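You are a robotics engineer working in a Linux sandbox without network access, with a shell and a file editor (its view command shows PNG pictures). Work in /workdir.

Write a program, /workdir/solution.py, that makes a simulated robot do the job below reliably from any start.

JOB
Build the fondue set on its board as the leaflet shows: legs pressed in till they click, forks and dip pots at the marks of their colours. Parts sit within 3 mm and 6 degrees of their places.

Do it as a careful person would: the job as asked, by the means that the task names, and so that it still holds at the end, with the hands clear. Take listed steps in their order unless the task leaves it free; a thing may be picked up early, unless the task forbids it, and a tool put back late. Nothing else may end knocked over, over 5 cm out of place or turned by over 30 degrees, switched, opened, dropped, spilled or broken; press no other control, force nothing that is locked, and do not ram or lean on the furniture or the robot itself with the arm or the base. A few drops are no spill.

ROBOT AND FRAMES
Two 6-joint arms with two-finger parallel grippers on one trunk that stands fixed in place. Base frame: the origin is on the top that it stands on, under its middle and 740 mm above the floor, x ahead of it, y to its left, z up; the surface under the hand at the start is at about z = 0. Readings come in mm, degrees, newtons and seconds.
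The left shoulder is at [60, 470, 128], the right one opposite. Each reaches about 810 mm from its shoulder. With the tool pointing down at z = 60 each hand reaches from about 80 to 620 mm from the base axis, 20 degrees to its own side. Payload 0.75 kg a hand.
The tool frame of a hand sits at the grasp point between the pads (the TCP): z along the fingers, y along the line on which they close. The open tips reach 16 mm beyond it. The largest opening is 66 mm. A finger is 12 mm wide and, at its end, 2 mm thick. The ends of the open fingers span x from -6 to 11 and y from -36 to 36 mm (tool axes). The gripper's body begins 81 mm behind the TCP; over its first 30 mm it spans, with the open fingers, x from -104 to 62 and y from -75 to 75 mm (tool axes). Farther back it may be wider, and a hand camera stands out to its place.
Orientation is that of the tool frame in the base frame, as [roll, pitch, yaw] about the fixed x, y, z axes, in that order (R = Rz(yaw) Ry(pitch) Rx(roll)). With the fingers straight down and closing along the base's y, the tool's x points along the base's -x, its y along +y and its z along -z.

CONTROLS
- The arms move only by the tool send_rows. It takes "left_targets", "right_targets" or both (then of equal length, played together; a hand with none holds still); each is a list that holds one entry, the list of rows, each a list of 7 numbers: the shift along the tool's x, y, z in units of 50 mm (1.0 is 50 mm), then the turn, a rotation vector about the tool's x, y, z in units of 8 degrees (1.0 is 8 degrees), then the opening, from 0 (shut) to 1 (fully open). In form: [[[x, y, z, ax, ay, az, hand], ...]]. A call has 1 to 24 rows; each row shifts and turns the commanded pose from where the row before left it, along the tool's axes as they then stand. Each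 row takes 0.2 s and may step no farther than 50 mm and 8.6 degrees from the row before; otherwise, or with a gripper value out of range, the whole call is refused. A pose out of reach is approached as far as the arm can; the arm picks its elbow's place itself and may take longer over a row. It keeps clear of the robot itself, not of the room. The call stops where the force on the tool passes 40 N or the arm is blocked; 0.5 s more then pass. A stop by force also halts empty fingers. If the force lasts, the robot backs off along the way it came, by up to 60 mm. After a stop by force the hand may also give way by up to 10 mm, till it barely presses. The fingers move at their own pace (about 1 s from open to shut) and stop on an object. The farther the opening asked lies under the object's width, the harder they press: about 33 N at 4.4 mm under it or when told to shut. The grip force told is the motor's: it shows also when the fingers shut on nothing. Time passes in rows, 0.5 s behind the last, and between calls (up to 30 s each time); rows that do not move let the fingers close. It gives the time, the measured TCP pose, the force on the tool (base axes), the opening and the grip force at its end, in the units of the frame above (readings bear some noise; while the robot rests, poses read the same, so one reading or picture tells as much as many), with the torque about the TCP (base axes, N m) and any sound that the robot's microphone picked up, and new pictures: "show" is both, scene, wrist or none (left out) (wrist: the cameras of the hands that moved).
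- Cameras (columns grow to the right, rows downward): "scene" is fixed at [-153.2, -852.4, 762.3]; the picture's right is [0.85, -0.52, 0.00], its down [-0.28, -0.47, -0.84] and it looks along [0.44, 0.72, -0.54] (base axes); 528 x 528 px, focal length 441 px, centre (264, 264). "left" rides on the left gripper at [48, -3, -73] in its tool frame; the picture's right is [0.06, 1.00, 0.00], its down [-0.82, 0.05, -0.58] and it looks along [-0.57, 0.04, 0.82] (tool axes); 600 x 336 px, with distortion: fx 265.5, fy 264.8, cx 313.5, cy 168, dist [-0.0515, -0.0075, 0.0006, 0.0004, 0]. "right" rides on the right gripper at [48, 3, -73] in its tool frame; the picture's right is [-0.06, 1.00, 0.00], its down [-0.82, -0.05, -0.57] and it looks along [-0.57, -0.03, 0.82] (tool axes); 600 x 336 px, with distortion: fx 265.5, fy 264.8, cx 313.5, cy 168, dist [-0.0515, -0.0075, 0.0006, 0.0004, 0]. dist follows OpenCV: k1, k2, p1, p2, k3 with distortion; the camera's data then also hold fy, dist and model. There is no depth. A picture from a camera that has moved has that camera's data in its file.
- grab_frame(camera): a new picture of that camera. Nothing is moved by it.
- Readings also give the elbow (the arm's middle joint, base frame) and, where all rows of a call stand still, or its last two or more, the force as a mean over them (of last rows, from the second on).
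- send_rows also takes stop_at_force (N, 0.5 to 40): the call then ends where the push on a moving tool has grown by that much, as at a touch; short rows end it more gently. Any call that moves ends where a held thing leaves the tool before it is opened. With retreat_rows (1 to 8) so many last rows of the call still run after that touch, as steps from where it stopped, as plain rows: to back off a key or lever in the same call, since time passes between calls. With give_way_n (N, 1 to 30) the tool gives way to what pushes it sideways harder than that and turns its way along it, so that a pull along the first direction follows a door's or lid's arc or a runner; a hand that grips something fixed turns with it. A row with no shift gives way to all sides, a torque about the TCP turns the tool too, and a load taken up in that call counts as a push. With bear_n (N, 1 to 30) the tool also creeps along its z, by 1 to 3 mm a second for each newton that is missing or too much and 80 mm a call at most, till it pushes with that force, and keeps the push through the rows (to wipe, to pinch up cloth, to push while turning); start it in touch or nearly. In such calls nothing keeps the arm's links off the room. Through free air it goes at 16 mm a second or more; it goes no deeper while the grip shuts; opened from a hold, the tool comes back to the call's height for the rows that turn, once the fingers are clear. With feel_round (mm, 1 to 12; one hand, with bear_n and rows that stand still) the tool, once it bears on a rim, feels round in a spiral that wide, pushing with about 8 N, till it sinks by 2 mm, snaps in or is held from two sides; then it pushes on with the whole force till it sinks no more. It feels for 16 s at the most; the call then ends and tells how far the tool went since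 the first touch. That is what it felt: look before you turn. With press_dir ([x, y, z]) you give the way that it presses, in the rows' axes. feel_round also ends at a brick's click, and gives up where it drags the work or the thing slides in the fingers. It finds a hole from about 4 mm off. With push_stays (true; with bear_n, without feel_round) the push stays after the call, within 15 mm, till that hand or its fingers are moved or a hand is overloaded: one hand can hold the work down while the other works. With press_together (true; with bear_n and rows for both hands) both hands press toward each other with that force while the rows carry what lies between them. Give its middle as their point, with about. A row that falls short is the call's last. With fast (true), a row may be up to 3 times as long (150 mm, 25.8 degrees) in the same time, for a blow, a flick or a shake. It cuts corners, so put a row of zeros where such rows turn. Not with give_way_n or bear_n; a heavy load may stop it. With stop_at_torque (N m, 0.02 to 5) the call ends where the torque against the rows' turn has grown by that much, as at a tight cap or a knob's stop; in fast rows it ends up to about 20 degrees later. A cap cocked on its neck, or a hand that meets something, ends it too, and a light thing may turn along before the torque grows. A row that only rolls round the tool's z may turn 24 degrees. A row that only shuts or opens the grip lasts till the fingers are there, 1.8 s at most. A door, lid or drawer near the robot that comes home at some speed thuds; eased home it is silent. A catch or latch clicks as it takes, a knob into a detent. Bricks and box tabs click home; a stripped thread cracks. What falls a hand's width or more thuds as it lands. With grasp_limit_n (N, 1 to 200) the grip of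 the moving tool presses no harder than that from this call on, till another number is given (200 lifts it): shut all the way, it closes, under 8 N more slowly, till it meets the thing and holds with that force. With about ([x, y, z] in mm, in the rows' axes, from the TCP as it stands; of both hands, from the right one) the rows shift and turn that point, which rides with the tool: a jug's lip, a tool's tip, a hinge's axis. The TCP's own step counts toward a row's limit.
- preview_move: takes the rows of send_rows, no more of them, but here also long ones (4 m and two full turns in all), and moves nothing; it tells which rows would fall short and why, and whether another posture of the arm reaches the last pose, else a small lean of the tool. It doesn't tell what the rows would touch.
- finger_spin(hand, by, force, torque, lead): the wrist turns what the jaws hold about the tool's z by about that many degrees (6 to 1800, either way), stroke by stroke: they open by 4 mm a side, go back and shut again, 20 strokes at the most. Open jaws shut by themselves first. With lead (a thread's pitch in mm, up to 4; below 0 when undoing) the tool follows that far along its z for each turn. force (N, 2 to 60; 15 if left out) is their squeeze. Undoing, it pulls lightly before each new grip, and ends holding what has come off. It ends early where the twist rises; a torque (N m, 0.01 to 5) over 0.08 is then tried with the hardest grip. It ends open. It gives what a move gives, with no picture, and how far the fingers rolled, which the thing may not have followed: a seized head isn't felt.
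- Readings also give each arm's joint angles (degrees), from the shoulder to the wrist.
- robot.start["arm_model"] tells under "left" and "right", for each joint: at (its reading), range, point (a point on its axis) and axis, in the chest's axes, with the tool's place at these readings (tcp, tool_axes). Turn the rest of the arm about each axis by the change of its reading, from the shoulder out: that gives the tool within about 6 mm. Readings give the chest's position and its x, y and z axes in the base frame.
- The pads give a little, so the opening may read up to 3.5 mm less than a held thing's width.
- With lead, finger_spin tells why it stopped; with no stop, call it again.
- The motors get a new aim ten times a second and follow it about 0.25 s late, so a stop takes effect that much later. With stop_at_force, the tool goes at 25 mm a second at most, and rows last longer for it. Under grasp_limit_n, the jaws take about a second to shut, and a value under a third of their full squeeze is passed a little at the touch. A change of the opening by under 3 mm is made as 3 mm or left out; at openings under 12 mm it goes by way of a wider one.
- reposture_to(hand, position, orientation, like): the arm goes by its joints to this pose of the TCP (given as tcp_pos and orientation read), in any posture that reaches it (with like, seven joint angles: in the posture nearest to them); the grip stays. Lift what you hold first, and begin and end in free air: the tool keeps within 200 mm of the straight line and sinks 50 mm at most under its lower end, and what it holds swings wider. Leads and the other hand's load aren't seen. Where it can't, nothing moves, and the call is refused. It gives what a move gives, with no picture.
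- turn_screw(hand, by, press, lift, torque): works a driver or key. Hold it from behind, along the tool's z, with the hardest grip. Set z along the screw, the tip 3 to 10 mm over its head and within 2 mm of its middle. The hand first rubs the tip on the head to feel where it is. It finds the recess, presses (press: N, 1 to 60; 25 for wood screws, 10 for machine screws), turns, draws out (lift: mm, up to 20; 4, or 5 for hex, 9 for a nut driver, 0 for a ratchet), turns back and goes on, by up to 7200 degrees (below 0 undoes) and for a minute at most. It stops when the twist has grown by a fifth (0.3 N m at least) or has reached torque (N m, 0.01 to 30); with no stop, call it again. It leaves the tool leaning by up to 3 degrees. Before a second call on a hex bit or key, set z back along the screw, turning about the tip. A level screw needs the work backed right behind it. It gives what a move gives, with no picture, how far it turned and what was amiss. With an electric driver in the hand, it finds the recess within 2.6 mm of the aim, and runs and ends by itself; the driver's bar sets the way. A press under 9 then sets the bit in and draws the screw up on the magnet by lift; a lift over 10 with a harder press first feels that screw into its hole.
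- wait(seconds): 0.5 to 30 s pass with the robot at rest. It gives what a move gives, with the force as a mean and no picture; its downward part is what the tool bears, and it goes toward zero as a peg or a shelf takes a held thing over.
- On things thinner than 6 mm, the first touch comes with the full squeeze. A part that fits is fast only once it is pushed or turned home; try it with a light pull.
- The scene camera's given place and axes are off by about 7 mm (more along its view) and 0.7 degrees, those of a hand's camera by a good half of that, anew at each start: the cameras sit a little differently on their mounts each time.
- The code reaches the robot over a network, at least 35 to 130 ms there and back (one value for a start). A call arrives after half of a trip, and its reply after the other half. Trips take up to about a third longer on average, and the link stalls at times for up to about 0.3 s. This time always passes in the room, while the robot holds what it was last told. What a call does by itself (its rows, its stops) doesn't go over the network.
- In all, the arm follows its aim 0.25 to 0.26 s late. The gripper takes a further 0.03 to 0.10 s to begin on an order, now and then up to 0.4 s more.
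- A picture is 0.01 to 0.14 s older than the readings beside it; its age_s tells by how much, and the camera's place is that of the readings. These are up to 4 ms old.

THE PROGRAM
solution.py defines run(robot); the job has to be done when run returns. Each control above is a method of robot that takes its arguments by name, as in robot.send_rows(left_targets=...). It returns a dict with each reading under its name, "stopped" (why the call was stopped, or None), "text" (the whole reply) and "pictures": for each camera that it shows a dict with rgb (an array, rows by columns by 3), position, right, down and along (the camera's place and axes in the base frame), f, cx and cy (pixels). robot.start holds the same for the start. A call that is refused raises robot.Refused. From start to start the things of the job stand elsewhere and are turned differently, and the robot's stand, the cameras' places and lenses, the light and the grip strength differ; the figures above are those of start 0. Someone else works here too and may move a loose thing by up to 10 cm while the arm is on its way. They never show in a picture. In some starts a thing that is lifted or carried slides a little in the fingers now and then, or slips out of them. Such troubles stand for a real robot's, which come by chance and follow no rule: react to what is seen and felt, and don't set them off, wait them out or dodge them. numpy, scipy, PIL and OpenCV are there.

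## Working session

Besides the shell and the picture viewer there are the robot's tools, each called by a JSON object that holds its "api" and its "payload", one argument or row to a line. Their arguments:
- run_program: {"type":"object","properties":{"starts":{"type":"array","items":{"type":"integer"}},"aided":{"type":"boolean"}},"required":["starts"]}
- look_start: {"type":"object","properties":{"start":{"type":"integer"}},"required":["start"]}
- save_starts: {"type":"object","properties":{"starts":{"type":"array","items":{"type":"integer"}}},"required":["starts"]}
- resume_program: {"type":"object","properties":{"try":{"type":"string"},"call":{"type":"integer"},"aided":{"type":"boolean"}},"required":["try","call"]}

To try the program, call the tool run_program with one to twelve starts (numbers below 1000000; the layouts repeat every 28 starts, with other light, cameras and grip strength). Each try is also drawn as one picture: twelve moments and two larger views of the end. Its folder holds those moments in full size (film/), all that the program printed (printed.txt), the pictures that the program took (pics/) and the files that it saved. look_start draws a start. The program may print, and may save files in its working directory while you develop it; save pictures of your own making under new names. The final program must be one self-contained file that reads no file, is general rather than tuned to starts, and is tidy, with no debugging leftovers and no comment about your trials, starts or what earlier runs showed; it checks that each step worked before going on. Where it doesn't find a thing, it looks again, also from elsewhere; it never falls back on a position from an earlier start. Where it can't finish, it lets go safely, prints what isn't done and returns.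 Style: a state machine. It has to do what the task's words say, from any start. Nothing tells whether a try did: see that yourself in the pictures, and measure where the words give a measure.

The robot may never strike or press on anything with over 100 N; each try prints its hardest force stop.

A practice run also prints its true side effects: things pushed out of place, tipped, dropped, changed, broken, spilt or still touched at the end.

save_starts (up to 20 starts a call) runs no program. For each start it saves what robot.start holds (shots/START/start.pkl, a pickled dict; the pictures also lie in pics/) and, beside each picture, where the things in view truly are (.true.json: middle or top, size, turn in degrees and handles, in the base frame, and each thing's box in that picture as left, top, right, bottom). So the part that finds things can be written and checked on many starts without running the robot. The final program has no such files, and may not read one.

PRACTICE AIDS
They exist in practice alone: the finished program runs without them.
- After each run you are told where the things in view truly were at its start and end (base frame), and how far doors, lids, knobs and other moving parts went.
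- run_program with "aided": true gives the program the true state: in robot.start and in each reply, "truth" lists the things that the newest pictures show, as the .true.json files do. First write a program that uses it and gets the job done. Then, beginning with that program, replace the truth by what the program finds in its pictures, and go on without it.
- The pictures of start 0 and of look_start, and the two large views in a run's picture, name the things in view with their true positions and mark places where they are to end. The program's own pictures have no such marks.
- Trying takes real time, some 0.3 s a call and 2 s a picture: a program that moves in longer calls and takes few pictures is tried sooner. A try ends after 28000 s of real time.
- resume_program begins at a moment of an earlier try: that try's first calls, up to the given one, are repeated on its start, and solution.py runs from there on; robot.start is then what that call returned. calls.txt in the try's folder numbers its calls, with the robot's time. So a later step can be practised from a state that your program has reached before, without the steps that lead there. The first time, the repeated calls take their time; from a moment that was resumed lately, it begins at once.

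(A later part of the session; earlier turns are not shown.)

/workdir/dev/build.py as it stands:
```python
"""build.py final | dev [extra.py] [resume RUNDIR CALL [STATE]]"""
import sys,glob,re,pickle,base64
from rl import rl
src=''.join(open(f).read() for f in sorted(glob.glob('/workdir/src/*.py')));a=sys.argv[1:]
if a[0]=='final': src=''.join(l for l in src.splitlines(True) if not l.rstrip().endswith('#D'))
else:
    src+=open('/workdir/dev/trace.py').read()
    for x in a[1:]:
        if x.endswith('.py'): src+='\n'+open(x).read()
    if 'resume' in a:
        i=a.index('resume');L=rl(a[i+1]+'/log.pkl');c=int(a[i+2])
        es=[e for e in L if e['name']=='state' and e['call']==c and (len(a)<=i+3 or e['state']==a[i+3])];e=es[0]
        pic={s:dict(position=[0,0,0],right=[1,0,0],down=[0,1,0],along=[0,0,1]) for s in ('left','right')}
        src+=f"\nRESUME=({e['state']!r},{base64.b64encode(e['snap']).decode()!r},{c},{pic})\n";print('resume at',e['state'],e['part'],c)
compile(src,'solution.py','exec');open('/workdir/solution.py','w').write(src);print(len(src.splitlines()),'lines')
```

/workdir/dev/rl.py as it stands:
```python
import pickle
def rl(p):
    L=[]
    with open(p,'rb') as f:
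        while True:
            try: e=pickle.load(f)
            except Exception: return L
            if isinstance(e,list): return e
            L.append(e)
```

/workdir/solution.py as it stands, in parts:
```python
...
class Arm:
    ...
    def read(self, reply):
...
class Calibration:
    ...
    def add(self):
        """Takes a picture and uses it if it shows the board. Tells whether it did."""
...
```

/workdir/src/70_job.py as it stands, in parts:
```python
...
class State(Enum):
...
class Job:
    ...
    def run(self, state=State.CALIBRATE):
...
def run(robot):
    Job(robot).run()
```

```bash
cd /workdir && grep -v "follow\|correct\| fit \|path\|cand" runs/028_start79/trace.txt | cut -c1-190 | awk 'NR<=110'
```

```text
324 0   spot goal=[[160. 300.  14.] r[ 0.    0.   19.04]]
328 537   ===== SEARCH trivet ring cpu 2
335 553   ===== CHOOSE trivet ring cpu 6
335 553   ===== PLAN trivet ring cpu 6
335 553 l plan part=trivet ring cost=inf style=(1, 0) angle=0 steps=0 goal=[ 0.   0.  93.5] final=True
335 553 l plan part=trivet ring cost=3.71 style=(-1, 0) angle=45 steps=0 goal=[ 0.   0.  93.5] final=True
335 553   ===== APPROACH trivet ring cpu 6
336 557 l retake 
339 566   ===== GRASP trivet ring cpu 6
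343 570 l graspmiss miss=[ 1.25  1.6  -0.45]
344 572 l graspmiss miss=[-0.25 -0.98  0.36]
345 572 l gripping miss=[ 0.03 -1.06  0.44] close=[ 0.11 -0.03  0.22] good=True
347 574 l held change=[ 0.54 -0.08  0.59  0.56  0.18  0.28] slid=[ 0.54 -0.08  0.59  0.56  0.18  0.28] scores=[56.48 56.48  0.41  0.41] took=False at=[159.74 299.16  -1.42] view=5
347 574   ===== LIFT trivet ring cpu 6
349 576 l held change=[-0.09 -0.02 -0.08  0.07  0.01 -0.08] slid=[ 0.4   0.43 -0.79  0.15  1.23  0.1 ] scores=[54.07 62.43  0.39  0.47] took=False at=[158.8  301.22  22.53] view=6
349 576   ===== CARRY trivet ring cpu 7
351 582 l held change=[ 0.11  0.01  0.02 -0.01  0.    0.1 ] slid=[ 0.43  0.2  -0.59 -0.09  0.89  0.12] scores=[52.87 59.41  0.37  0.45] took=False at=[  0.19   1.59 122.6 ] view=7
351 582   ===== ALIGN trivet ring cpu 7
353 585 l held change=[ 0.02  0.    0.03 -0.02  0.01  0.01] slid=[0.18 0.37 0.04 0.24 0.18 0.05] scores=[50.84 58.69  0.37  0.42] took=False at=[ -0.21   0.85 105.14] view=8
353 585 l aligned miss=[-0.21  0.85 11.64]
355 588 l held change=[-0.08 -0.01  0.02 -0.01  0.01 -0.08] slid=[ 0.29  0.07 -0.93 -0.24  1.48 -0.02] scores=[53.52 59.16  0.37  0.46] took=False at=[  0.07   0.47 105.01] view=9
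355 588 l aligned miss=[ 0.07  0.47 11.51]
355 588   ===== LOWER trivet ring cpu 8
357 590 l held change=[-0.01 -0.06 -0.03  0.03  0.01 -0.01] slid=[ 0.84  0.42 -1.43  1.27  2.41  0.26] scores=[35.34 61.15  0.27  0.46] took=True at=[ 1.03 -1.49 96.63] view=10
357 590 l lowered miss=[ 0.73 -0.57  4.54]
357 590   jam part=trivet ring jams=1
357 590   ===== ALIGN trivet ring cpu 9
359 593 l held change=[ 0.14  0.04  0.08 -0.06 -0.    0.13] slid=[-0.07  0.09  0.52 -0.58  0.12 -0.13] scores=[41.48 55.9   0.29  0.41] took=True at=[  1.84   1.02 106.54] view=11
359 593 l aligned miss=[ 2.05  0.9  12.61]
361 596 l held change=[-0.01  0.03  0.04 -0.04 -0.   -0.01] slid=[-0.23  0.22  1.15  0.19 -2.27 -0.12] scores=[56.75 63.24  0.42  0.46] took=False at=[  0.36  -0.15 108.52] view=12
361 596 l aligned miss=[ 0.36 -0.15 15.02]
361 596   ===== LOWER trivet ring cpu 9
363 598 l held change=[-0.12 -0.05 -0.1   0.09 -0.   -0.11] slid=[ 0.19 -0.1  -0.86  0.65  1.61 -0.04] scores=[37.94 60.54  0.22  0.45] took=True at=[ 1.7  -1.33 97.  ] view=13
363 598 l lowered miss=[ 1.4  -1.14  4.24]
363 598   jam part=trivet ring jams=2
363 598   ===== ALIGN trivet ring cpu 10
365 602 l held change=[ 0.04 -0.01 -0.01  0.01 -0.    0.04] slid=[ 0.07  0.05  0.98 -0.83  1.11 -0.11] scores=[30.18 54.89  0.2   0.4 ] took=True at=[ -0.9   -0.03 105.89] view=14
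365 602 l aligned miss=[-0.79  0.01 11.4 ]
367 604 l held change=[ 0.01  0.01  0.03 -0.03 -0.01  0.01] slid=[-0.06 -0.01  0.46 -0.17 -1.57  0.1 ] scores=[51.37 57.13  0.35  0.39] took=False at=[  0.8    1.12 107.99] view=15
367 604 l aligned miss=[ 0.8   1.12 14.49]
369 607 l held change=[ 0.09  0.    0.03 -0.03 -0.    0.08] slid=[ 0.03 -0.03  0.16 -0.05 -0.34  0.02] scores=[53.93 54.65  0.4   0.4 ] took=False at=[ -0.08  -0.27 107.48] view=16
369 607 l aligned miss=[-0.08 -0.27 13.98]
369 607   ===== LOWER trivet ring cpu 11
371 610 l held change=[ 0.24 -0.01 -0.    0.   -0.    0.23] slid=[-0.33 -0.08 -1.19  1.27 -2.14 -0.17] scores=[26.77 55.7   0.2   0.42] took=True at=[-0.6  -2.01 94.79] view=17
371 610 l lowered miss=[-0.33 -2.37  2.53]
371 610   ===== RELEASE trivet ring cpu 12
373 614   ===== VERIFY trivet ring cpu 12
374 614   verify part=trivet ring miss=[-2.56 -1.4   3.51 -2.82 -1.98  0.61] heard=[]
374 614   failed part=trivet ring reason=not seated
374 614   ===== CHOOSE trivet ring cpu 12
374 614   ===== PLAN trivet ring cpu 12
374 614 l plan part=trivet ring cost=0.18 style=(-1, 0) angle=15 steps=0 goal=[ 0.   0.  93.5] final=True
374 614   ===== APPROACH trivet ring cpu 12
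375 615 l retake 
376 618   ===== GRASP trivet ring cpu 12
380 623 l graspmiss miss=[ 1.49  1.24 -0.67]
381 625 l graspmiss miss=[-1.56  2.33 -1.45]
382 627 l graspmiss miss=[ 0.07 -1.6  -0.38]
384 630 l gripping miss=[ 0.07 -0.21 -0.5 ] close=[0.14 0.05 0.32] good=True
386 632 l held change=[-0.22 -0.27 -0.54  0.24  0.06 -0.27] slid=[-0.22 -0.27 -0.54  0.24  0.06 -0.27] scores=[79.47 79.47  0.76  0.76] took=False at=[-2.48 -1.3  96.82] view=22
386 632   ===== LIFT trivet ring cpu 12
388 634 l held change=[-0.02  0.01  0.01 -0.    0.   -0.02] slid=[ 2.41 -0.12  1.68 -1.17  0.15  2.24] scores=[13.41 84.98  0.13  0.77] took=True at=[ -1.24  -1.84 120.5 ] view=23
388 634   ===== CARRY trivet ring cpu 13
390 636 l held change=[ 0.02 -0.01  0.01 -0.01 -0.    0.01] slid=[ 0.02 -0.07  0.02 -0.05 -0.07 -0.01] scores=[83.42 84.52  0.77  0.79] took=False at=[  0.71   0.79 118.04] view=24
390 636   ===== ALIGN trivet ring cpu 13
392 638 l held change=[ 0.03 -0.    0.01 -0.01  0.    0.02] slid=[ 0.06 -0.08  0.01 -0.09 -0.14  0.03] scores=[80.61 82.24  0.75  0.76] took=False at=[  1.41   0.36 108.1 ] view=25
392 638 l aligned miss=[ 1.41  0.36 14.6 ]
394 641 l held change=[ 0.01 -0.01  0.01 -0.01 -0.    0.01] slid=[ 0.09 -0.17  0.02 -0.24 -0.25  0.13] scores=[80.29 83.97  0.75  0.78] took=False at=[ -0.79  -1.38 106.9 ] view=26
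394 641 l aligned miss=[-0.79 -1.38 13.4 ]
396 644 l held change=[ 0.   -0.01  0.02 -0.01  0.    0.  ] slid=[ 0.02 -0.03  0.03 -0.03 -0.01  0.01] scores=[77.48 77.14  0.71  0.69] took=False at=[  1.44   1.92 106.52] view=27
396 644 l aligned miss=[ 1.44  1.92 13.02]
398 647 l held change=[ 0.04  0.    0.01 -0.01  0.    0.03] slid=[ 0.09 -0.02 -0.03 -0.14 -0.03  0.1 ] scores=[80.53 81.58  0.73  0.74] took=False at=[ -1.77  -1.47 108.08] view=28
398 647 l aligned miss=[-1.77 -1.47 14.58]
400 650 l held change=[-0.01 -0.02  0.01 -0.01 -0.   -0.01] slid=[ 0.   -0.05  0.03 -0.02 -0.06  0.02] scores=[77.28 77.23  0.7   0.7 ] took=False at=[  0.07  -0.36 107.04] view=29
400 650 l aligned miss=[ 0.07 -0.36 13.54]
400 650   ===== LOWER trivet ring cpu 15
402 652 l held change=[ 0.41 -0.11 -0.37  0.3   0.01  0.37] slid=[ 0.46 -0.04 -0.55  0.28  0.05  0.46] scores=[74.4 74.8  0.7  0.7] took=False at=[-0.61 -0.91 98.4 ] view=30
402 652 l lowered miss=[-0.61 -0.91  4.9 ]
402 652   jam part=trivet ring jams=1
402 652   ===== ALIGN trivet ring cpu 16
404 656 l held change=[ 0.03  0.02 -0.07  0.05 -0.    0.02] slid=[ 0.08 -0.01 -0.18 -0.12 -0.04  0.17] scores=[77.55 79.1   0.72  0.72] took=False at=[  1.71   1.72 105.8 ] view=31
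404 656 l aligned miss=[ 1.71  1.72 12.3 ]
406 658 l held change=[-0.    0.03 -0.03  0.01  0.   -0.  ] slid=[ 0.05  0.02 -0.12 -0.12 -0.06  0.16] scores=[79.87 81.13  0.75  0.75] took=False at=[ -0.39   0.28 108.03] view=32
406 658 l aligned miss=[-0.39  0.28 14.53]
406 658   ===== LOWER trivet ring cpu 17
408 661 l held change=[ 0.15 -0.04 -0.03  0.02  0.01  0.13] slid=[ 0.07  0.09 -0.11  0.07  0.43 -0.05] scores=[76.79 76.55  0.71  0.69] took=False at=[-1.07 -1.05 98.13] view=33
408 661 l lowered miss=[-1.07 -1.05  4.63]
408 661   jam part=trivet ring jams=2
408 661   ===== ALIGN trivet ring cpu 17
410 664 l held change=[-0.02 -0.02  0.01 -0.01  0.01 -0.02] slid=[-0.04  0.03 -0.07 -0.11  0.27 -0.07] scores=[79.42 79.94  0.73  0.75] took=False at=[ -0.16   0.5  109.75] view=34
410 664 l aligned miss=[-0.16  0.5  16.25]
412 667 l held change=[-0.06 -0.01 -0.01  0.    0.01 -0.05] slid=[-0.08  0.03 -0.07 -0.03  0.17 -0.16] scores=[78.72 79.32  0.72  0.73] took=False at=[ -0.27   2.12 106.75] view=35
412 667 l aligned miss=[-0.27  2.12 13.25]
414 669 l held change=[ 0.    0.   -0.   -0.01  0.01  0.  ] slid=[ 0.02  0.07 -0.08 -0.04  0.2  -0.07] scores=[80.14 79.98  0.73  0.74] took=False at=[  0.73  -0.46 106.42] view=36
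414 669 l aligned miss=[ 0.73 -0.46 12.92]
416 672 l held change=[ 0.02  0.01  0.   -0.01  0.01  0.01] slid=[ 0.02  0.05 -0.03 -0.03  0.11  0.01] scores=[84.2  84.06  0.78  0.78] took=False at=[  1.15  -1.53 108.94] view=37
416 672 l aligned miss=[ 1.15 -1.53 15.44]
418 675 l held change=[ 0.01  0.01  0.   -0.01  0.01  0.  ] slid=[-0.01  0.09 -0.07 -0.03  0.24 -0.07] scores=[82.87 84.16  0.77  0.77] took=False at=[ -0.98  -0.17 108.52] view=38
418 675 l aligned miss=[-0.98 -0.17 15.02]
420 678 l held change=[ 0.02 -0.    0.   -0.01  0.01  0.02] slid=[ 0.03  0.02 -0.05 -0.07  0.15  0.02] scores=[79.22 80.78  0.71  0.74] took=False at=[ -0.86   1.12 107.71] view=39
420 678 l aligned miss=[-0.86  1.12 14.21]
422 681 l held change=[-0.02 -0.01  0.02 -0.02  0.01 -0.02] slid=[-0.03  0.03 -0.01 -0.02  0.14 -0.11] scores=[83.68 83.65  0.77  0.78] took=False at=[  0.74  -1.06 111.1 ] view=40
422 681 l aligned miss=[ 0.74 -1.06 17.6 ]
422 681   ===== LOWER trivet ring cpu 20
424 683 l held change=[ 0.22 -0.11 -0.2   0.16  0.01  0.21] slid=[-0.33 -0.12 -0.49  0.15  1.63 -0.28] scores=[63.43 77.79  0.62  0.69] took=True at=[-0.08  0.79 93.42] view=41
424 683 l lowered miss=[0.09 0.26 0.21]
424 683   ===== RELEASE trivet ring cpu 20
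426 688   ===== VERIFY trivet ring cpu 20
427 688   verify part=trivet ring miss=[-0.21  0.35 -0.37  0.02 -0.2  -0.56] heard=[]
427 688   ===== CHOOSE trivet ring cpu 21
```

View /workdir/runs/028_start79/film.png

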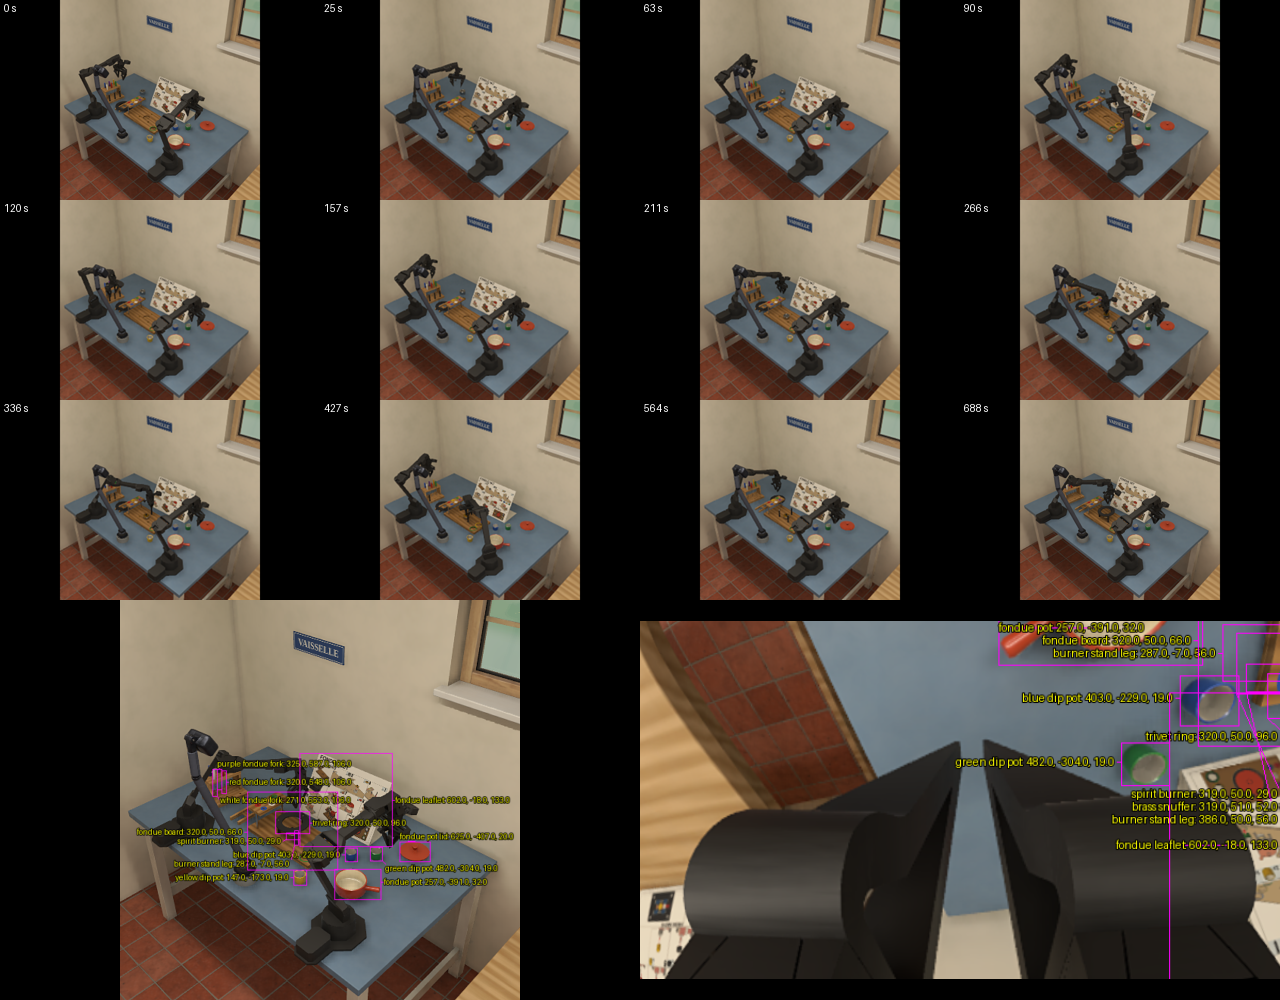

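```bash
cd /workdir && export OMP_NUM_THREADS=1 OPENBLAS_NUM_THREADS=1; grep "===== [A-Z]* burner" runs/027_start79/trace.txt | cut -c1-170
cat > tmp/x_fin.py <<'EOF'
def experiment(job):
    job.run(State.FINISH)
EOF
c=$(grep "===== CARRY burner" runs/027_start79/trace.txt | head -1 | cut -d' ' -f1); echo $c; python3 dev/build.py dev tmp/x_fin.py resume runs/027_start79 $c CARRY
```

```text
69 146   ===== PLAN burner cpu 16
69 146   ===== APPROACH burner cpu 17
71 161   ===== GRASP burner cpu 17
79 169   ===== LIFT burner cpu 17
81 171   ===== CARRY burner cpu 17
84 178   ===== ALIGN burner cpu 17
98 196   ===== LOWER burner cpu 19
100 199   ===== RELEASE burner cpu 19
102 203   ===== VERIFY burner cpu 19
103 203   ===== CHOOSE burner cpu 19
81
resume at CARRY burner 81
1953 lines
```

{"api": "resume_program", "payload": {
  "try": "027_start79",
  "call": 81,
  "aided": true
}}

```text
start 79: the program ran to its end; ended at 183 s after 4 calls; force stops 0; side effects: none; picture: runs/029_start79/film.png
truly, at the start (base frame, mm): red fondue fork middle [322.0, 548.0, 106.0], turned -96.0 degrees; yellow fondue fork middle [376.0, 582.0, 106.0], turned -96.0 degrees; green fondue fork middle [371.0, 542.0, 106.0], turned -96.0 degrees; blue fondue fork middle [276.0, 593.0, 106.0], turned -96.0 degrees; white fondue fork middle [272.0, 553.0, 106.0], turned -96.0 degrees; purple fondue fork middle [326.0, 587.0, 106.0], turned -96.0 degrees; trivet ring middle [294.0, 346.0, 21.0], turned -88.0 degrees; spirit burner middle [593.0, 397.0, 18.0], turned 95.0 degrees; brass snuffer middle [520.0, 313.0, 12.0], turned -99.0 degrees; fondue pot middle [257.0, -391.0, 32.0], turned -159.0 degrees; fondue pot lid middle [625.0, -407.0, 20.0], turned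 -80.0 degrees; green dip pot middle [482.0, -304.0, 19.0], turned 100.0 degrees; yellow dip pot middle [147.0, -173.0, 19.0], turned -96.0 degrees; blue dip pot middle [403.0, -229.0, 19.0], turned -158.0 degrees; burner stand leg middle [257.0, 510.0, 53.0], turned -96.0 degrees; burner stand leg middle [317.0, 504.0, 53.0], turned -96.0 degrees
truly, at the end (base frame, mm): red fondue fork middle [322.0, 548.0, 106.0], turned -96.0 degrees; yellow fondue fork middle [376.0, 582.0, 106.0], turned -96.0 degrees; green fondue fork middle [371.0, 542.0, 106.0], turned -96.0 degrees; blue fondue fork middle [276.0, 593.0, 106.0], turned -96.0 degrees; white fondue fork middle [272.0, 553.0, 106.0], turned -96.0 degrees; purple fondue fork middle [326.0, 587.0, 106.0], turned -96.0 degrees; trivet ring middle [294.0, 346.0, 21.0], turned -88.0 degrees; spirit burner middle [594.0, 395.0, 18.0], turned 95.0 degrees; brass snuffer middle [520.0, 313.0, 12.0], turned -99.0 degrees; fondue pot middle [257.0, -391.0, 32.0], turned -159.0 degrees; fondue pot lid middle [625.0, -407.0, 20.0], turned -80.0 degrees; green dip pot middle [482.0, -304.0, 19.0], turned 100.0 degrees; yellow dip pot middle [147.0, -173.0, 19.0], turned -96.0 degrees; blue dip pot middle [403.0, -229.0, 19.0], turned -158.0 degrees; burner stand leg middle [257.0, 510.0, 53.0], turned -96.0 degrees; burner stand leg middle [317.0, 504.0, 53.0], turned -96.0 degrees
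Not done: the burner isn't in its place.
Not done: the snuffer isn't in its place.
Not done: the leg 1 isn't in its place.
Not done: the leg 2 isn't in its place.
Not done: the leg 3 isn't in its place.
Not done: the trivet ring isn't in its place.
Not done: the pot isn't in its place.
Not done: the lid isn't in its place.
Not done: the blue dip pot isn't in its place.
Not done: the yellow dip pot isn't in its place.
Not done: the green dip pot isn't in its place.
Not done: the purple fork isn't in its place.
Not done: the white fork isn't in its place.
Not done: the blue fork isn't in its place.
Not done: the green fork isn't in its place.
Not done: the yellow fork isn't in its place.
Not done: the red fork isn't in its place.
```

```bash
cd /workdir && export OMP_NUM_THREADS=1 OPENBLAS_NUM_THREADS=1; python3 dev/build.py final && awk 'length>120{print FILENAME": "FNR": "length}' solution.py; grep -n "trace\|#D\|open(\|start [0-9]\|trial" solution.py; python3 - <<'EOF'
import ast,re,collections
src=open('/workdir/solution.py').read();t=ast.parse(src)
words=collections.Counter(re.findall(r'[A-Za-z_]\w*',src))
defs=set()
for n in ast.walk(t):
    if isinstance(n,(ast.FunctionDef,ast.ClassDef)): defs.add(n.name)
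    if isinstance(n,ast.Name) and isinstance(n.ctx,ast.Store): defs.add(n.id)
    if isinstance(n,ast.Attribute) and isinstance(n.ctx,ast.Store): defs.add(n.attr)
    if isinstance(n,ast.alias): defs.add(n.asname or n.name)
    if isinstance(n,ast.arg): defs.add(n.arg)
print('once:',sorted(d for d in defs if words[d]<2))
for f in ast.walk(t):
    if isinstance(f,ast.FunctionDef):
        st={n.id for n in ast.walk(f) if isinstance(n,ast.Name) and isinstance(n.ctx,ast.Store)}|{a.arg for a in f.args.args}
        ld={n.id for n in ast.walk(f) if isinstance(n,ast.Name) and isinstance(n.ctx,ast.Load)}
        u=st-ld-{'_','self'}
        if u: print(f.name,u)
loads={n.attr for n in ast.walk(t) if isinstance(n,ast.Attribute) and isinstance(n.ctx,ast.Load)}
print('attrs never read:',{n.attr for n in ast.walk(t) if isinstance(n,ast.Attribute) and isinstance(n.ctx,ast.Store)}-loads)
EOF
```

```text
1840 lines
238:    def trace(self, eye):
301:    traces = [edge.trace(apply(inverse(frame), view.eye[:3, 3])) for edge in edges]
302:    points, along, out = (np.vstack([trace[k] for trace in traces]) for k in range(3))
305:    mix = np.repeat([CONTRASTS.get(edge.contrast, (0, 0, 0)) for edge in edges], [len(t[0]) for t in traces], 0)
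once: ['align', 'approach', 'calibrate', 'carry', 'choose', 'inspect', 'lift', 'plan', 'press', 'recover', 'release', 'search', 'survey', 'verify']
attrs never read: set()
```

```bash
cd /workdir && cp solution.py tmp/final_v1.py
```

```text
(no output)
```

{"api": "run_program", "payload": {
  "starts": [200,201,202,203,204,205,206,207]
}}

```text
start 200: the program ran to its end; ended at 1179 s after 734 calls; force stops 1, the hardest at 51 N; side effects: none; picture: runs/030_start200/film.png
truly, at the start (base frame, mm): red fondue fork middle [287.0, 319.0, 106.0], turned -90.0 degrees; yellow fondue fork middle [337.0, 359.0, 106.0], turned -90.0 degrees; green fondue fork middle [337.0, 319.0, 106.0], turned -90.0 degrees; blue fondue fork middle [237.0, 359.0, 106.0], turned -90.0 degrees; white fondue fork middle [237.0, 319.0, 106.0], turned -90.0 degrees; purple fondue fork middle [287.0, 359.0, 106.0], turned -90.0 degrees; trivet ring middle [245.0, 152.0, 21.0], turned -98.0 degrees; spirit burner middle [473.0, 336.0, 18.0], turned 93.0 degrees; fondue pot middle [285.0, -584.0, 32.0], turned -2.0 degrees; fondue pot lid middle [551.0, -611.0, 20.0], turned -72.0 degrees; green dip pot middle [418.0, -464.0, 19.0], turned -110.0 degrees; yellow dip pot middle [149.0, -268.0, 19.0], turned 111.0 degrees; blue dip pot middle [314.0, -406.0, 19.0], turned -66.0 degrees; burner stand leg middle [226.0, 275.0, 53.0], turned -90.0 degrees; burner stand leg middle [286.0, 275.0, 53.0], turned -90.0 degrees; burner stand leg middle [346.0, 274.0, 53.0], turned -90.0 degrees
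truly, at the end (base frame, mm): red fondue fork middle [271.0, 25.0, 109.0], turned -105.0 degrees; yellow fondue fork middle [321.0, 25.0, 109.0], turned -122.0 degrees; green fondue fork middle [371.0, 25.0, 109.0], turned 120.0 degrees; blue fondue fork middle [270.0, -15.0, 109.0], turned -137.0 degrees; white fondue fork middle [321.0, -15.0, 109.0], turned 165.0 degrees; purple fondue fork middle [371.0, -15.0, 109.0], turned -61.0 degrees; trivet ring middle [320.0, -150.0, 96.0], turned -90.0 degrees; spirit burner middle [320.0, -150.0, 29.0], turned 134.0 degrees; fondue pot middle [347.0, -149.0, 124.0], turned -89.0 degrees; fondue pot lid middle [320.0, -149.0, 168.0], turned -13.0 degrees; green dip pot middle [252.0, -305.0, 30.0], turned -125.0 degrees; yellow dip pot middle [320.0, -304.0, 30.0], turned 64.0 degrees; blue dip pot middle [388.0, -304.0, 30.0], turned -43.0 degrees; burner stand leg middle [287.0, -207.0, 56.0], turned 87.0 degrees; burner stand leg middle [386.0, -150.0, 56.0], turned 132.0 degrees; fork drying rack middle [285.0, 321.0, 64.0], turned -90.0 degrees
Trouble with the burner: not where it was.
Stopped in PRESS: stopped in row 1 (right hand): the force on the tool passed its limit at 51 N (the readings are from after the stop); the commanded pose is now the measured one
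Trouble with the leg 3: stopped.

start 201: the program ran to its end; ended at 1311 s after 797 calls; force stops 0; side effects: none; picture: runs/030_start201/film.png
truly, at the start (base frame, mm): red fondue fork middle [234.0, 650.0, 106.0], turned -68.0 degrees; yellow fondue fork middle [265.0, 706.0, 106.0], turned -68.0 degrees; green fondue fork middle [281.0, 669.0, 106.0], turned -68.0 degrees; blue fondue fork middle [173.0, 668.0, 106.0], turned -68.0 degrees; white fondue fork middle [188.0, 631.0, 106.0], turned -68.0 degrees; purple fondue fork middle [219.0, 687.0, 106.0], turned -68.0 degrees; trivet ring middle [307.0, 455.0, 21.0], turned -87.0 degrees; spirit burner middle [531.0, 680.0, 18.0], turned -144.0 degrees; brass snuffer middle [539.0, 347.0, 12.0], turned 3.0 degrees; fondue pot middle [177.0, -278.0, 32.0], turned 169.0 degrees; fondue pot lid middle [544.0, -296.0, 20.0], turned -177.0 degrees; green dip pot middle [479.0, -91.0, 19.0], turned -84.0 degrees; yellow dip pot middle [349.0, -115.0, 19.0], turned -82.0 degrees; blue dip pot middle [365.0, -196.0, 19.0], turned 109.0 degrees; burner stand leg middle [196.0, 586.0, 53.0], turned -68.0 degrees; burner stand leg middle [251.0, 609.0, 53.0], turned -68.0 degrees
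truly, at the end (base frame, mm): red fondue fork middle [271.0, 324.0, 109.0], turned -180.0 degrees; yellow fondue fork middle [320.0, 325.0, 109.0], turned -134.0 degrees; green fondue fork middle [371.0, 325.0, 109.0], turned 120.0 degrees; blue fondue fork middle [270.0, 284.0, 109.0], turned -149.0 degrees; white fondue fork middle [320.0, 285.0, 109.0], turned 134.0 degrees; purple fondue fork middle [370.0, 285.0, 109.0], turned 120.0 degrees; trivet ring middle [320.0, 149.0, 96.0], turned 150.0 degrees; spirit burner middle [320.0, 149.0, 29.0], turned 145.0 degrees; fondue pot middle [347.0, 149.0, 124.0], turned -90.0 degrees; fondue pot lid middle [320.0, 148.0, 168.0], turned -104.0 degrees; green dip pot middle [253.0, -4.0, 30.0], turned -131.0 degrees; yellow dip pot middle [320.0, -6.0, 30.0], turned -81.0 degrees; blue dip pot middle [389.0, -5.0, 30.0], turned 128.0 degrees; burner stand leg middle [287.0, 93.0, 56.0], turned 115.0 degrees; fork drying rack middle [231.0, 649.0, 64.0], turned -67.0 degrees; ring rest middle [307.0, 455.0, 9.0], turned -87.0 degrees
Stopped in ALIGN: the yellow fork isn't in the fingers
Trouble with the yellow fork: stopped.

start 202: the program ran to its end; ended at 1252 s after 774 calls; force stops 0; side effects: none; picture: runs/030_start202/film.png
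truly, at the start (base frame, mm): red fondue fork middle [272.0, 365.0, 106.0], turned -59.0 degrees; yellow fondue fork middle [294.0, 425.0, 106.0], turned -59.0 degrees; green fondue fork middle [315.0, 390.0, 106.0], turned -59.0 degrees; blue fondue fork middle [208.0, 374.0, 106.0], turned -59.0 degrees; white fondue fork middle [229.0, 339.0, 106.0], turned -59.0 degrees; purple fondue fork middle [251.0, 399.0, 106.0], turned -59.0 degrees; trivet ring middle [264.0, 157.0, 21.0], turned -85.0 degrees; spirit burner middle [471.0, 393.0, 18.0], turned -40.0 degrees; brass snuffer middle [425.0, 197.0, 12.0], turned 130.0 degrees; fondue pot middle [201.0, -599.0, 32.0], turned 80.0 degrees; fondue pot lid middle [580.0, -528.0, 20.0], turned -122.0 degrees; green dip pot middle [419.0, -461.0, 19.0], turned -115.0 degrees; yellow dip pot middle [42.0, -280.0, 19.0], turned -97.0 degrees; blue dip pot middle [261.0, -463.0, 19.0], turned 179.0 degrees; burner stand leg middle [242.0, 296.0, 53.0], turned -59.0 degrees; burner stand leg middle [294.0, 327.0, 53.0], turned -59.0 degrees
truly, at the end (base frame, mm): red fondue fork middle [270.0, 24.0, 109.0], turned -104.0 degrees; yellow fondue fork middle [320.0, 24.0, 109.0], turned -121.0 degrees; green fondue fork middle [370.0, 24.0, 109.0], turned 120.0 degrees; blue fondue fork middle [270.0, -15.0, 109.0], turned -69.0 degrees; white fondue fork middle [319.0, -15.0, 109.0], turned 165.0 degrees; purple fondue fork middle [370.0, -15.0, 109.0], turned -54.0 degrees; trivet ring middle [320.0, -150.0, 96.0], turned -90.0 degrees; spirit burner middle [320.0, -149.0, 29.0], turned 149.0 degrees; fondue pot middle [349.0, -150.0, 124.0], turned -89.0 degrees; fondue pot lid middle [321.0, -150.0, 168.0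], turned -61.0 degrees; green dip pot middle [253.0, -304.0, 30.0], turned -123.0 degrees; yellow dip pot middle [321.0, -304.0, 30.0], turned -165.0 degrees; blue dip pot middle [389.0, -304.0, 30.0], turned -142.0 degrees; burner stand leg middle [287.0, -207.0, 56.0], turned 110.0 degrees; burner stand leg middle [386.0, -150.0, 56.0], turned 146.0 degrees; fork drying rack middle [269.0, 368.0, 64.0], turned -59.0 degrees
Trouble with the burner: not where it was.
Stopped in CARRY: the arm fell short
Trouble with the leg 1: stopped.
Stopped in CARRY: the arm fell short
Trouble with the leg 1: stopped.
Stopped in ALIGN: the arm fell short
Trouble with the leg 1: stopped.
Stopped in LIFT: the arm fell short
Trouble with the leg 1: stopped.

start 203: the program ran to its end; ended at 1280 s after 827 calls; force stops 0; side effects: none; picture: runs/030_start203/film.png
truly, at the start (base frame, mm): red fondue fork middle [267.0, 368.0, 106.0], turned -61.0 degrees; yellow fondue fork middle [291.0, 427.0, 106.0], turned -61.0 degrees; green fondue fork middle [310.0, 392.0, 106.0], turned -61.0 degrees; blue fondue fork middle [204.0, 378.0, 106.0], turned -61.0 degrees; white fondue fork middle [223.0, 343.0, 106.0], turned -61.0 degrees; purple fondue fork middle [247.0, 403.0, 106.0], turned -61.0 degrees; trivet ring middle [199.0, 167.0, 21.0], turned -85.0 degrees; spirit burner middle [338.0, 186.0, 18.0], turned -64.0 degrees; brass snuffer middle [498.0, 131.0, 12.0], turned 8.0 degrees; fondue pot middle [327.0, -584.0, 32.0], turned 179.0 degrees; fondue pot lid middle [558.0, -553.0, 20.0], turned 136.0 degrees; green dip pot middle [489.0, -330.0, 19.0], turned 162.0 degrees; yellow dip pot middle [130.0, -335.0, 19.0], turned -85.0 degrees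; blue dip pot middle [402.0, -430.0, 19.0], turned -62.0 degrees; burner stand leg middle [236.0, 300.0, 53.0], turned -61.0 degrees; burner stand leg middle [288.0, 329.0, 53.0], turned -61.0 degrees
truly, at the end (base frame, mm): red fondue fork middle [270.0, 24.0, 109.0], turned -88.0 degrees; yellow fondue fork middle [320.0, 24.0, 109.0], turned -105.0 degrees; green fondue fork middle [370.0, 24.0, 109.0], turned 119.0 degrees; blue fondue fork middle [270.0, -16.0, 109.0], turned -91.0 degrees; white fondue fork middle [320.0, -15.0, 109.0], turned 165.0 degrees; purple fondue fork middle [370.0, -15.0, 109.0], turned -60.0 degrees; trivet ring middle [320.0, -149.0, 96.0], turned -90.0 degrees; spirit burner middle [321.0, -150.0, 29.0], turned -108.0 degrees; fondue pot middle [349.0, -150.0, 124.0], turned -90.0 degrees; fondue pot lid middle [320.0, -150.0, 168.0], turned -167.0 degrees; green dip pot middle [253.0, -304.0, 30.0], turned 177.0 degrees; yellow dip pot middle [321.0, -305.0, 30.0], turned 159.0 degrees; blue dip pot middle [389.0, -305.0, 30.0], turned 11.0 degrees; burner stand leg middle [287.0, -207.0, 56.0], turned 121.0 degrees; burner stand leg middle [386.0, -150.0, 56.0], turned 119.0 degrees; fork drying rack middle [264.0, 370.0, 64.0], turned -60.0 degrees
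Trouble with the pot: not seated.

start 204: the program ran to its end; ended at 1197 s after 733 calls; force stops 0; side effects: none; picture: runs/030_start204/film.png
truly, at the start (base frame, mm): red fondue fork middle [394.0, 648.0, 106.0], turned -89.0 degrees; yellow fondue fork middle [444.0, 689.0, 106.0], turned -89.0 degrees; green fondue fork middle [444.0, 649.0, 106.0], turned -89.0 degrees; blue fondue fork middle [344.0, 688.0, 106.0], turned -89.0 degrees; white fondue fork middle [344.0, 648.0, 106.0], turned -89.0 degrees; purple fondue fork middle [394.0, 688.0, 106.0], turned -89.0 degrees; trivet ring middle [283.0, 449.0, 21.0], turned -83.0 degrees; spirit burner middle [493.0, 371.0, 18.0], turned -49.0 degrees; brass snuffer middle [447.0, 470.0, 12.0], turned 78.0 degrees; fondue pot middle [209.0, -296.0, 32.0], turned -8.0 degrees; fondue pot lid middle [576.0, -199.0, 20.0], turned -174.0 degrees; green dip pot middle [421.0, -141.0, 19.0], turned -9.0 degrees; yellow dip pot middle [176.0, -105.0, 19.0], turned 165.0 degrees; blue dip pot middle [293.0, -122.0, 19.0], turned -102.0 degrees; burner stand leg middle [334.0, 604.0, 53.0], turned -89.0 degrees; burner stand leg middle [394.0, 604.0, 53.0], turned -89.0 degrees
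truly, at the end (base frame, mm): red fondue fork middle [269.0, 325.0, 109.0], turned 135.0 degrees; yellow fondue fork middle [321.0, 324.0, 109.0], turned 135.0 degrees; green fondue fork middle [371.0, 324.0, 109.0], turned 120.0 degrees; blue fondue fork middle [271.0, 284.0, 109.0], turned -165.0 degrees; white fondue fork middle [321.0, 284.0, 109.0], turned 150.0 degrees; purple fondue fork middle [369.0, 285.0, 109.0], turned 151.0 degrees; trivet ring middle [320.0, 150.0, 96.0], turned 150.0 degrees; fondue pot middle [348.0, 150.0, 124.0], turned -89.0 degrees; fondue pot lid middle [320.0, 149.0, 168.0], turned -133.0 degrees; green dip pot middle [252.0, -5.0, 30.0], turned -35.0 degrees; yellow dip pot middle [320.0, -5.0, 30.0], turned 135.0 degrees; blue dip pot middle [387.0, -5.0, 30.0], turned -99.0 degrees; burner stand leg middle [287.0, 207.0, 56.0], turned -132.0 degrees; ring rest middle [283.0, 449.0, 9.0], turned -83.0 degrees; fork drying rack middle [394.0, 650.0, 64.0], turned -89.0 degrees; fondue board middle [320.0, 150.0, 66.0], turned -90.0 degrees
Trouble with the lid: not where it was.

start 205: the program ran to its end; ended at 1145 s after 692 calls; force stops 0; side effects: none; picture: runs/030_start205/film.png
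truly, at the start (base frame, mm): red fondue fork middle [452.0, 439.0, 106.0], turned -82.0 degrees; yellow fondue fork middle [496.0, 486.0, 106.0], turned -82.0 degrees; green fondue fork middle [502.0, 447.0, 106.0], turned -82.0 degrees; blue fondue fork middle [397.0, 472.0, 106.0], turned -82.0 degrees; white fondue fork middle [403.0, 432.0, 106.0], turned -82.0 degrees; purple fondue fork middle [446.0, 479.0, 106.0], turned -82.0 degrees; trivet ring middle [299.0, 262.0, 21.0], turned -92.0 degrees; spirit burner middle [474.0, 251.0, 18.0], turned -63.0 degrees; brass snuffer middle [145.0, 181.0, 12.0], turned 18.0 degrees; fondue pot middle [280.0, -498.0, 32.0], turned -174.0 degrees; fondue pot lid middle [458.0, -520.0, 20.0], turned 179.0 degrees; green dip pot middle [576.0, -357.0, 19.0], turned -102.0 degrees; yellow dip pot middle [169.0, -316.0, 19.0], turned -96.0 degrees; blue dip pot middle [427.0, -306.0, 19.0], turned -61.0 degrees; burner stand leg middle [399.0, 387.0, 53.0], turned -82.0 degrees; burner stand leg middle [459.0, 396.0, 53.0], turned -82.0 degrees
truly, at the end (base frame, mm): red fondue fork middle [270.0, 125.0, 109.0], turned -150.0 degrees; yellow fondue fork middle [320.0, 125.0, 109.0], turned -166.0 degrees; green fondue fork middle [370.0, 124.0, 109.0], turned 120.0 degrees; blue fondue fork middle [270.0, 85.0, 109.0], turned -122.0 degrees; white fondue fork middle [321.0, 84.0, 109.0], turned 165.0 degrees; purple fondue fork middle [370.0, 85.0, 109.0], turned -60.0 degrees; trivet ring middle [319.0, -50.0, 96.0], turned -90.0 degrees; spirit burner middle [320.0, -50.0, 29.0], turned -77.0 degrees; brass snuffer middle [318.0, -49.0, 52.0], turned 119.0 degrees; fondue pot middle [350.0, -51.0, 124.0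], turned -91.0 degrees; fondue pot lid middle [320.0, -49.0, 168.0], turned -120.0 degrees; green dip pot middle [253.0, -204.0, 30.0], turned -115.0 degrees; yellow dip pot middle [320.0, -205.0, 30.0], turned -112.0 degrees; blue dip pot middle [389.0, -204.0, 30.0], turned -28.0 degrees; burner stand leg middle [287.0, 7.0, 56.0], turned -135.0 degrees; burner stand leg middle [287.0, -107.0, 56.0], turned 105.0 degrees
Trouble with the snuffer: not seated.
Trouble with the snuffer: not seated.
Trouble with the pot: not seated.

start 206: the program ran to its end; ended at 1118 s after 670 calls; force stops 0; side effects: none; picture: runs/030_start206/film.png
truly, at the start (base frame, mm): red fondue fork middle [393.0, 426.0, 106.0], turned -92.0 degrees; yellow fondue fork middle [445.0, 464.0, 106.0], turned -92.0 degrees; green fondue fork middle [443.0, 424.0, 106.0], turned -92.0 degrees; blue fondue fork middle [345.0, 468.0, 106.0], turned -92.0 degrees; white fondue fork middle [343.0, 428.0, 106.0], turned -92.0 degrees; purple fondue fork middle [395.0, 466.0, 106.0], turned -92.0 degrees; trivet ring middle [162.0, 258.0, 21.0], turned -101.0 degrees; spirit burner middle [284.0, 593.0, 18.0], turned -76.0 degrees; brass snuffer middle [429.0, 283.0, 12.0], turned -39.0 degrees; fondue pot middle [298.0, -533.0, 32.0], turned -108.0 degrees; fondue pot lid middle [586.0, -435.0, 20.0], turned 49.0 degrees; green dip pot middle [448.0, -314.0, 19.0], turned -103.0 degrees; yellow dip pot middle [86.0, -210.0, 19.0], turned -163.0 degrees; blue dip pot middle [319.0, -362.0, 19.0], turned -89.0 degrees; burner stand leg middle [331.0, 384.0, 53.0], turned -92.0 degrees; burner stand leg middle [391.0, 382.0, 53.0], turned -92.0 degrees
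truly, at the end (base frame, mm): red fondue fork middle [271.0, 124.0, 109.0], turned 166.0 degrees; yellow fondue fork middle [321.0, 124.0, 109.0], turned 166.0 degrees; green fondue fork middle [371.0, 124.0, 109.0], turned 120.0 degrees; blue fondue fork middle [271.0, 85.0, 109.0], turned -149.0 degrees; white fondue fork middle [320.0, 84.0, 109.0], turned 165.0 degrees; purple fondue fork middle [371.0, 85.0, 109.0], turned -45.0 degrees; trivet ring middle [320.0, -50.0, 96.0], turned -90.0 degrees; spirit burner middle [321.0, -51.0, 29.0], turned 164.0 degrees; brass snuffer middle [320.0, -50.0, 52.0], turned -39.0 degrees; fondue pot middle [349.0, -50.0, 124.0], turned -89.0 degrees; fondue pot lid middle [319.0, -50.0, 168.0], turned 109.0 degrees; green dip pot middle [253.0, -205.0, 30.0], turned -90.0 degrees; yellow dip pot middle [321.0, -205.0, 30.0], turned 167.0 degrees; blue dip pot middle [388.0, -204.0, 30.0], turned -56.0 degrees; burner stand leg middle [287.0, 7.0, 56.0], turned -138.0 degrees; burner stand leg middle [287.0, -107.0, 56.0], turned 128.0 degrees

start 207: the program ran to its end; ended at 1234 s after 773 calls; force stops 0; side effects: none; picture: runs/030_start207/film.png
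truly, at the start (base frame, mm): red fondue fork middle [349.0, 629.0, 106.0], turned -92.0 degrees; yellow fondue fork middle [400.0, 667.0, 106.0], turned -92.0 degrees; green fondue fork middle [399.0, 628.0, 106.0], turned -92.0 degrees; blue fondue fork middle [300.0, 670.0, 106.0], turned -92.0 degrees; white fondue fork middle [299.0, 630.0, 106.0], turned -92.0 degrees; purple fondue fork middle [350.0, 669.0, 106.0], turned -92.0 degrees; trivet ring middle [324.0, 456.0, 21.0], turned -92.0 degrees; spirit burner middle [459.0, 406.0, 18.0], turned -168.0 degrees; brass snuffer middle [157.0, 684.0, 12.0], turned -70.0 degrees; fondue pot middle [227.0, -273.0, 32.0], turned -124.0 degrees; fondue pot lid middle [564.0, -283.0, 20.0], turned -115.0 degrees; green dip pot middle [501.0, -87.0, 19.0], turned -160.0 degrees; yellow dip pot middle [89.0, -63.0, 19.0], turned 18.0 degrees; blue dip pot middle [254.0, -118.0, 19.0], turned -84.0 degrees; burner stand leg middle [287.0, 587.0, 53.0], turned -92.0 degrees; burner stand leg middle [347.0, 585.0, 53.0], turned -92.0 degrees
truly, at the end (base frame, mm): red fondue fork middle [271.0, 324.0, 109.0], turned 151.0 degrees; yellow fondue fork middle [320.0, 324.0, 109.0], turned 152.0 degrees; green fondue fork middle [371.0, 325.0, 109.0], turned 109.0 degrees; blue fondue fork middle [271.0, 284.0, 109.0], turned -164.0 degrees; white fondue fork middle [321.0, 284.0, 109.0], turned 121.0 degrees; purple fondue fork middle [371.0, 284.0, 109.0], turned 135.0 degrees; trivet ring middle [320.0, 151.0, 96.0], turned 150.0 degrees; fondue pot middle [349.0, 149.0, 124.0], turned -89.0 degrees; fondue pot lid middle [320.0, 149.0, 168.0], turned -103.0 degrees; green dip pot middle [252.0, -5.0, 30.0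], turned 173.0 degrees; yellow dip pot middle [320.0, -4.0, 30.0], turned -56.0 degrees; blue dip pot middle [388.0, -5.0, 30.0], turned -89.0 degrees; fork drying rack middle [348.0, 631.0, 64.0], turned -92.0 degrees; ring rest middle [324.0, 456.0, 9.0], turned -92.0 degrees; fondue board middle [320.0, 150.0, 66.0], turned -90.0 degrees
Trouble with the pot: not seated.
Stopped in CARRY: stopped in row 7 (right hand): the held thing left the tool; the commanded pose is now the measured one
Trouble with the lid: stopped.
Stopped in CARRY: stopped in row 7 (right hand): the held thing left the tool; the commanded pose is now the measured one
Trouble with the lid: stopped.
```

```bash
cd /workdir; ls runs/030_start200 ; ls runs/030_start200/pics | head -5; ls runs/030_start200/pics | wc -l; head -5 runs/030_start200/calls.txt | cut -c1-300; grep -n -i "stop\|snap\|heard" runs/030_start200/calls.txt | cut -c1-250 | head; cat runs/030_start200/printed.txt
```

```text
calls.txt
film
film.png
pics
printed.txt
solution.py
000_left.json
000_left.png
000_right.json
000_right.png
000_scene.json
588
1 0.8 s reposture_to
2 5.4 s send_rows
3 6.2 s reposture_to
4 10.6 s send_rows
5 11.4 s send_rows
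Trouble with the burner: not where it was.
Stopped in PRESS: stopped in row 1 (right hand): the force on the tool passed its limit at 51 N (the readings are from after the stop); the commanded pose is now the measured one
Trouble with the leg 3: stopped.
```

```bash
cd /workdir && export OMP_NUM_THREADS=1 OPENBLAS_NUM_THREADS=1 && python3 dev/build.py dev
```

```text
1948 lines
```

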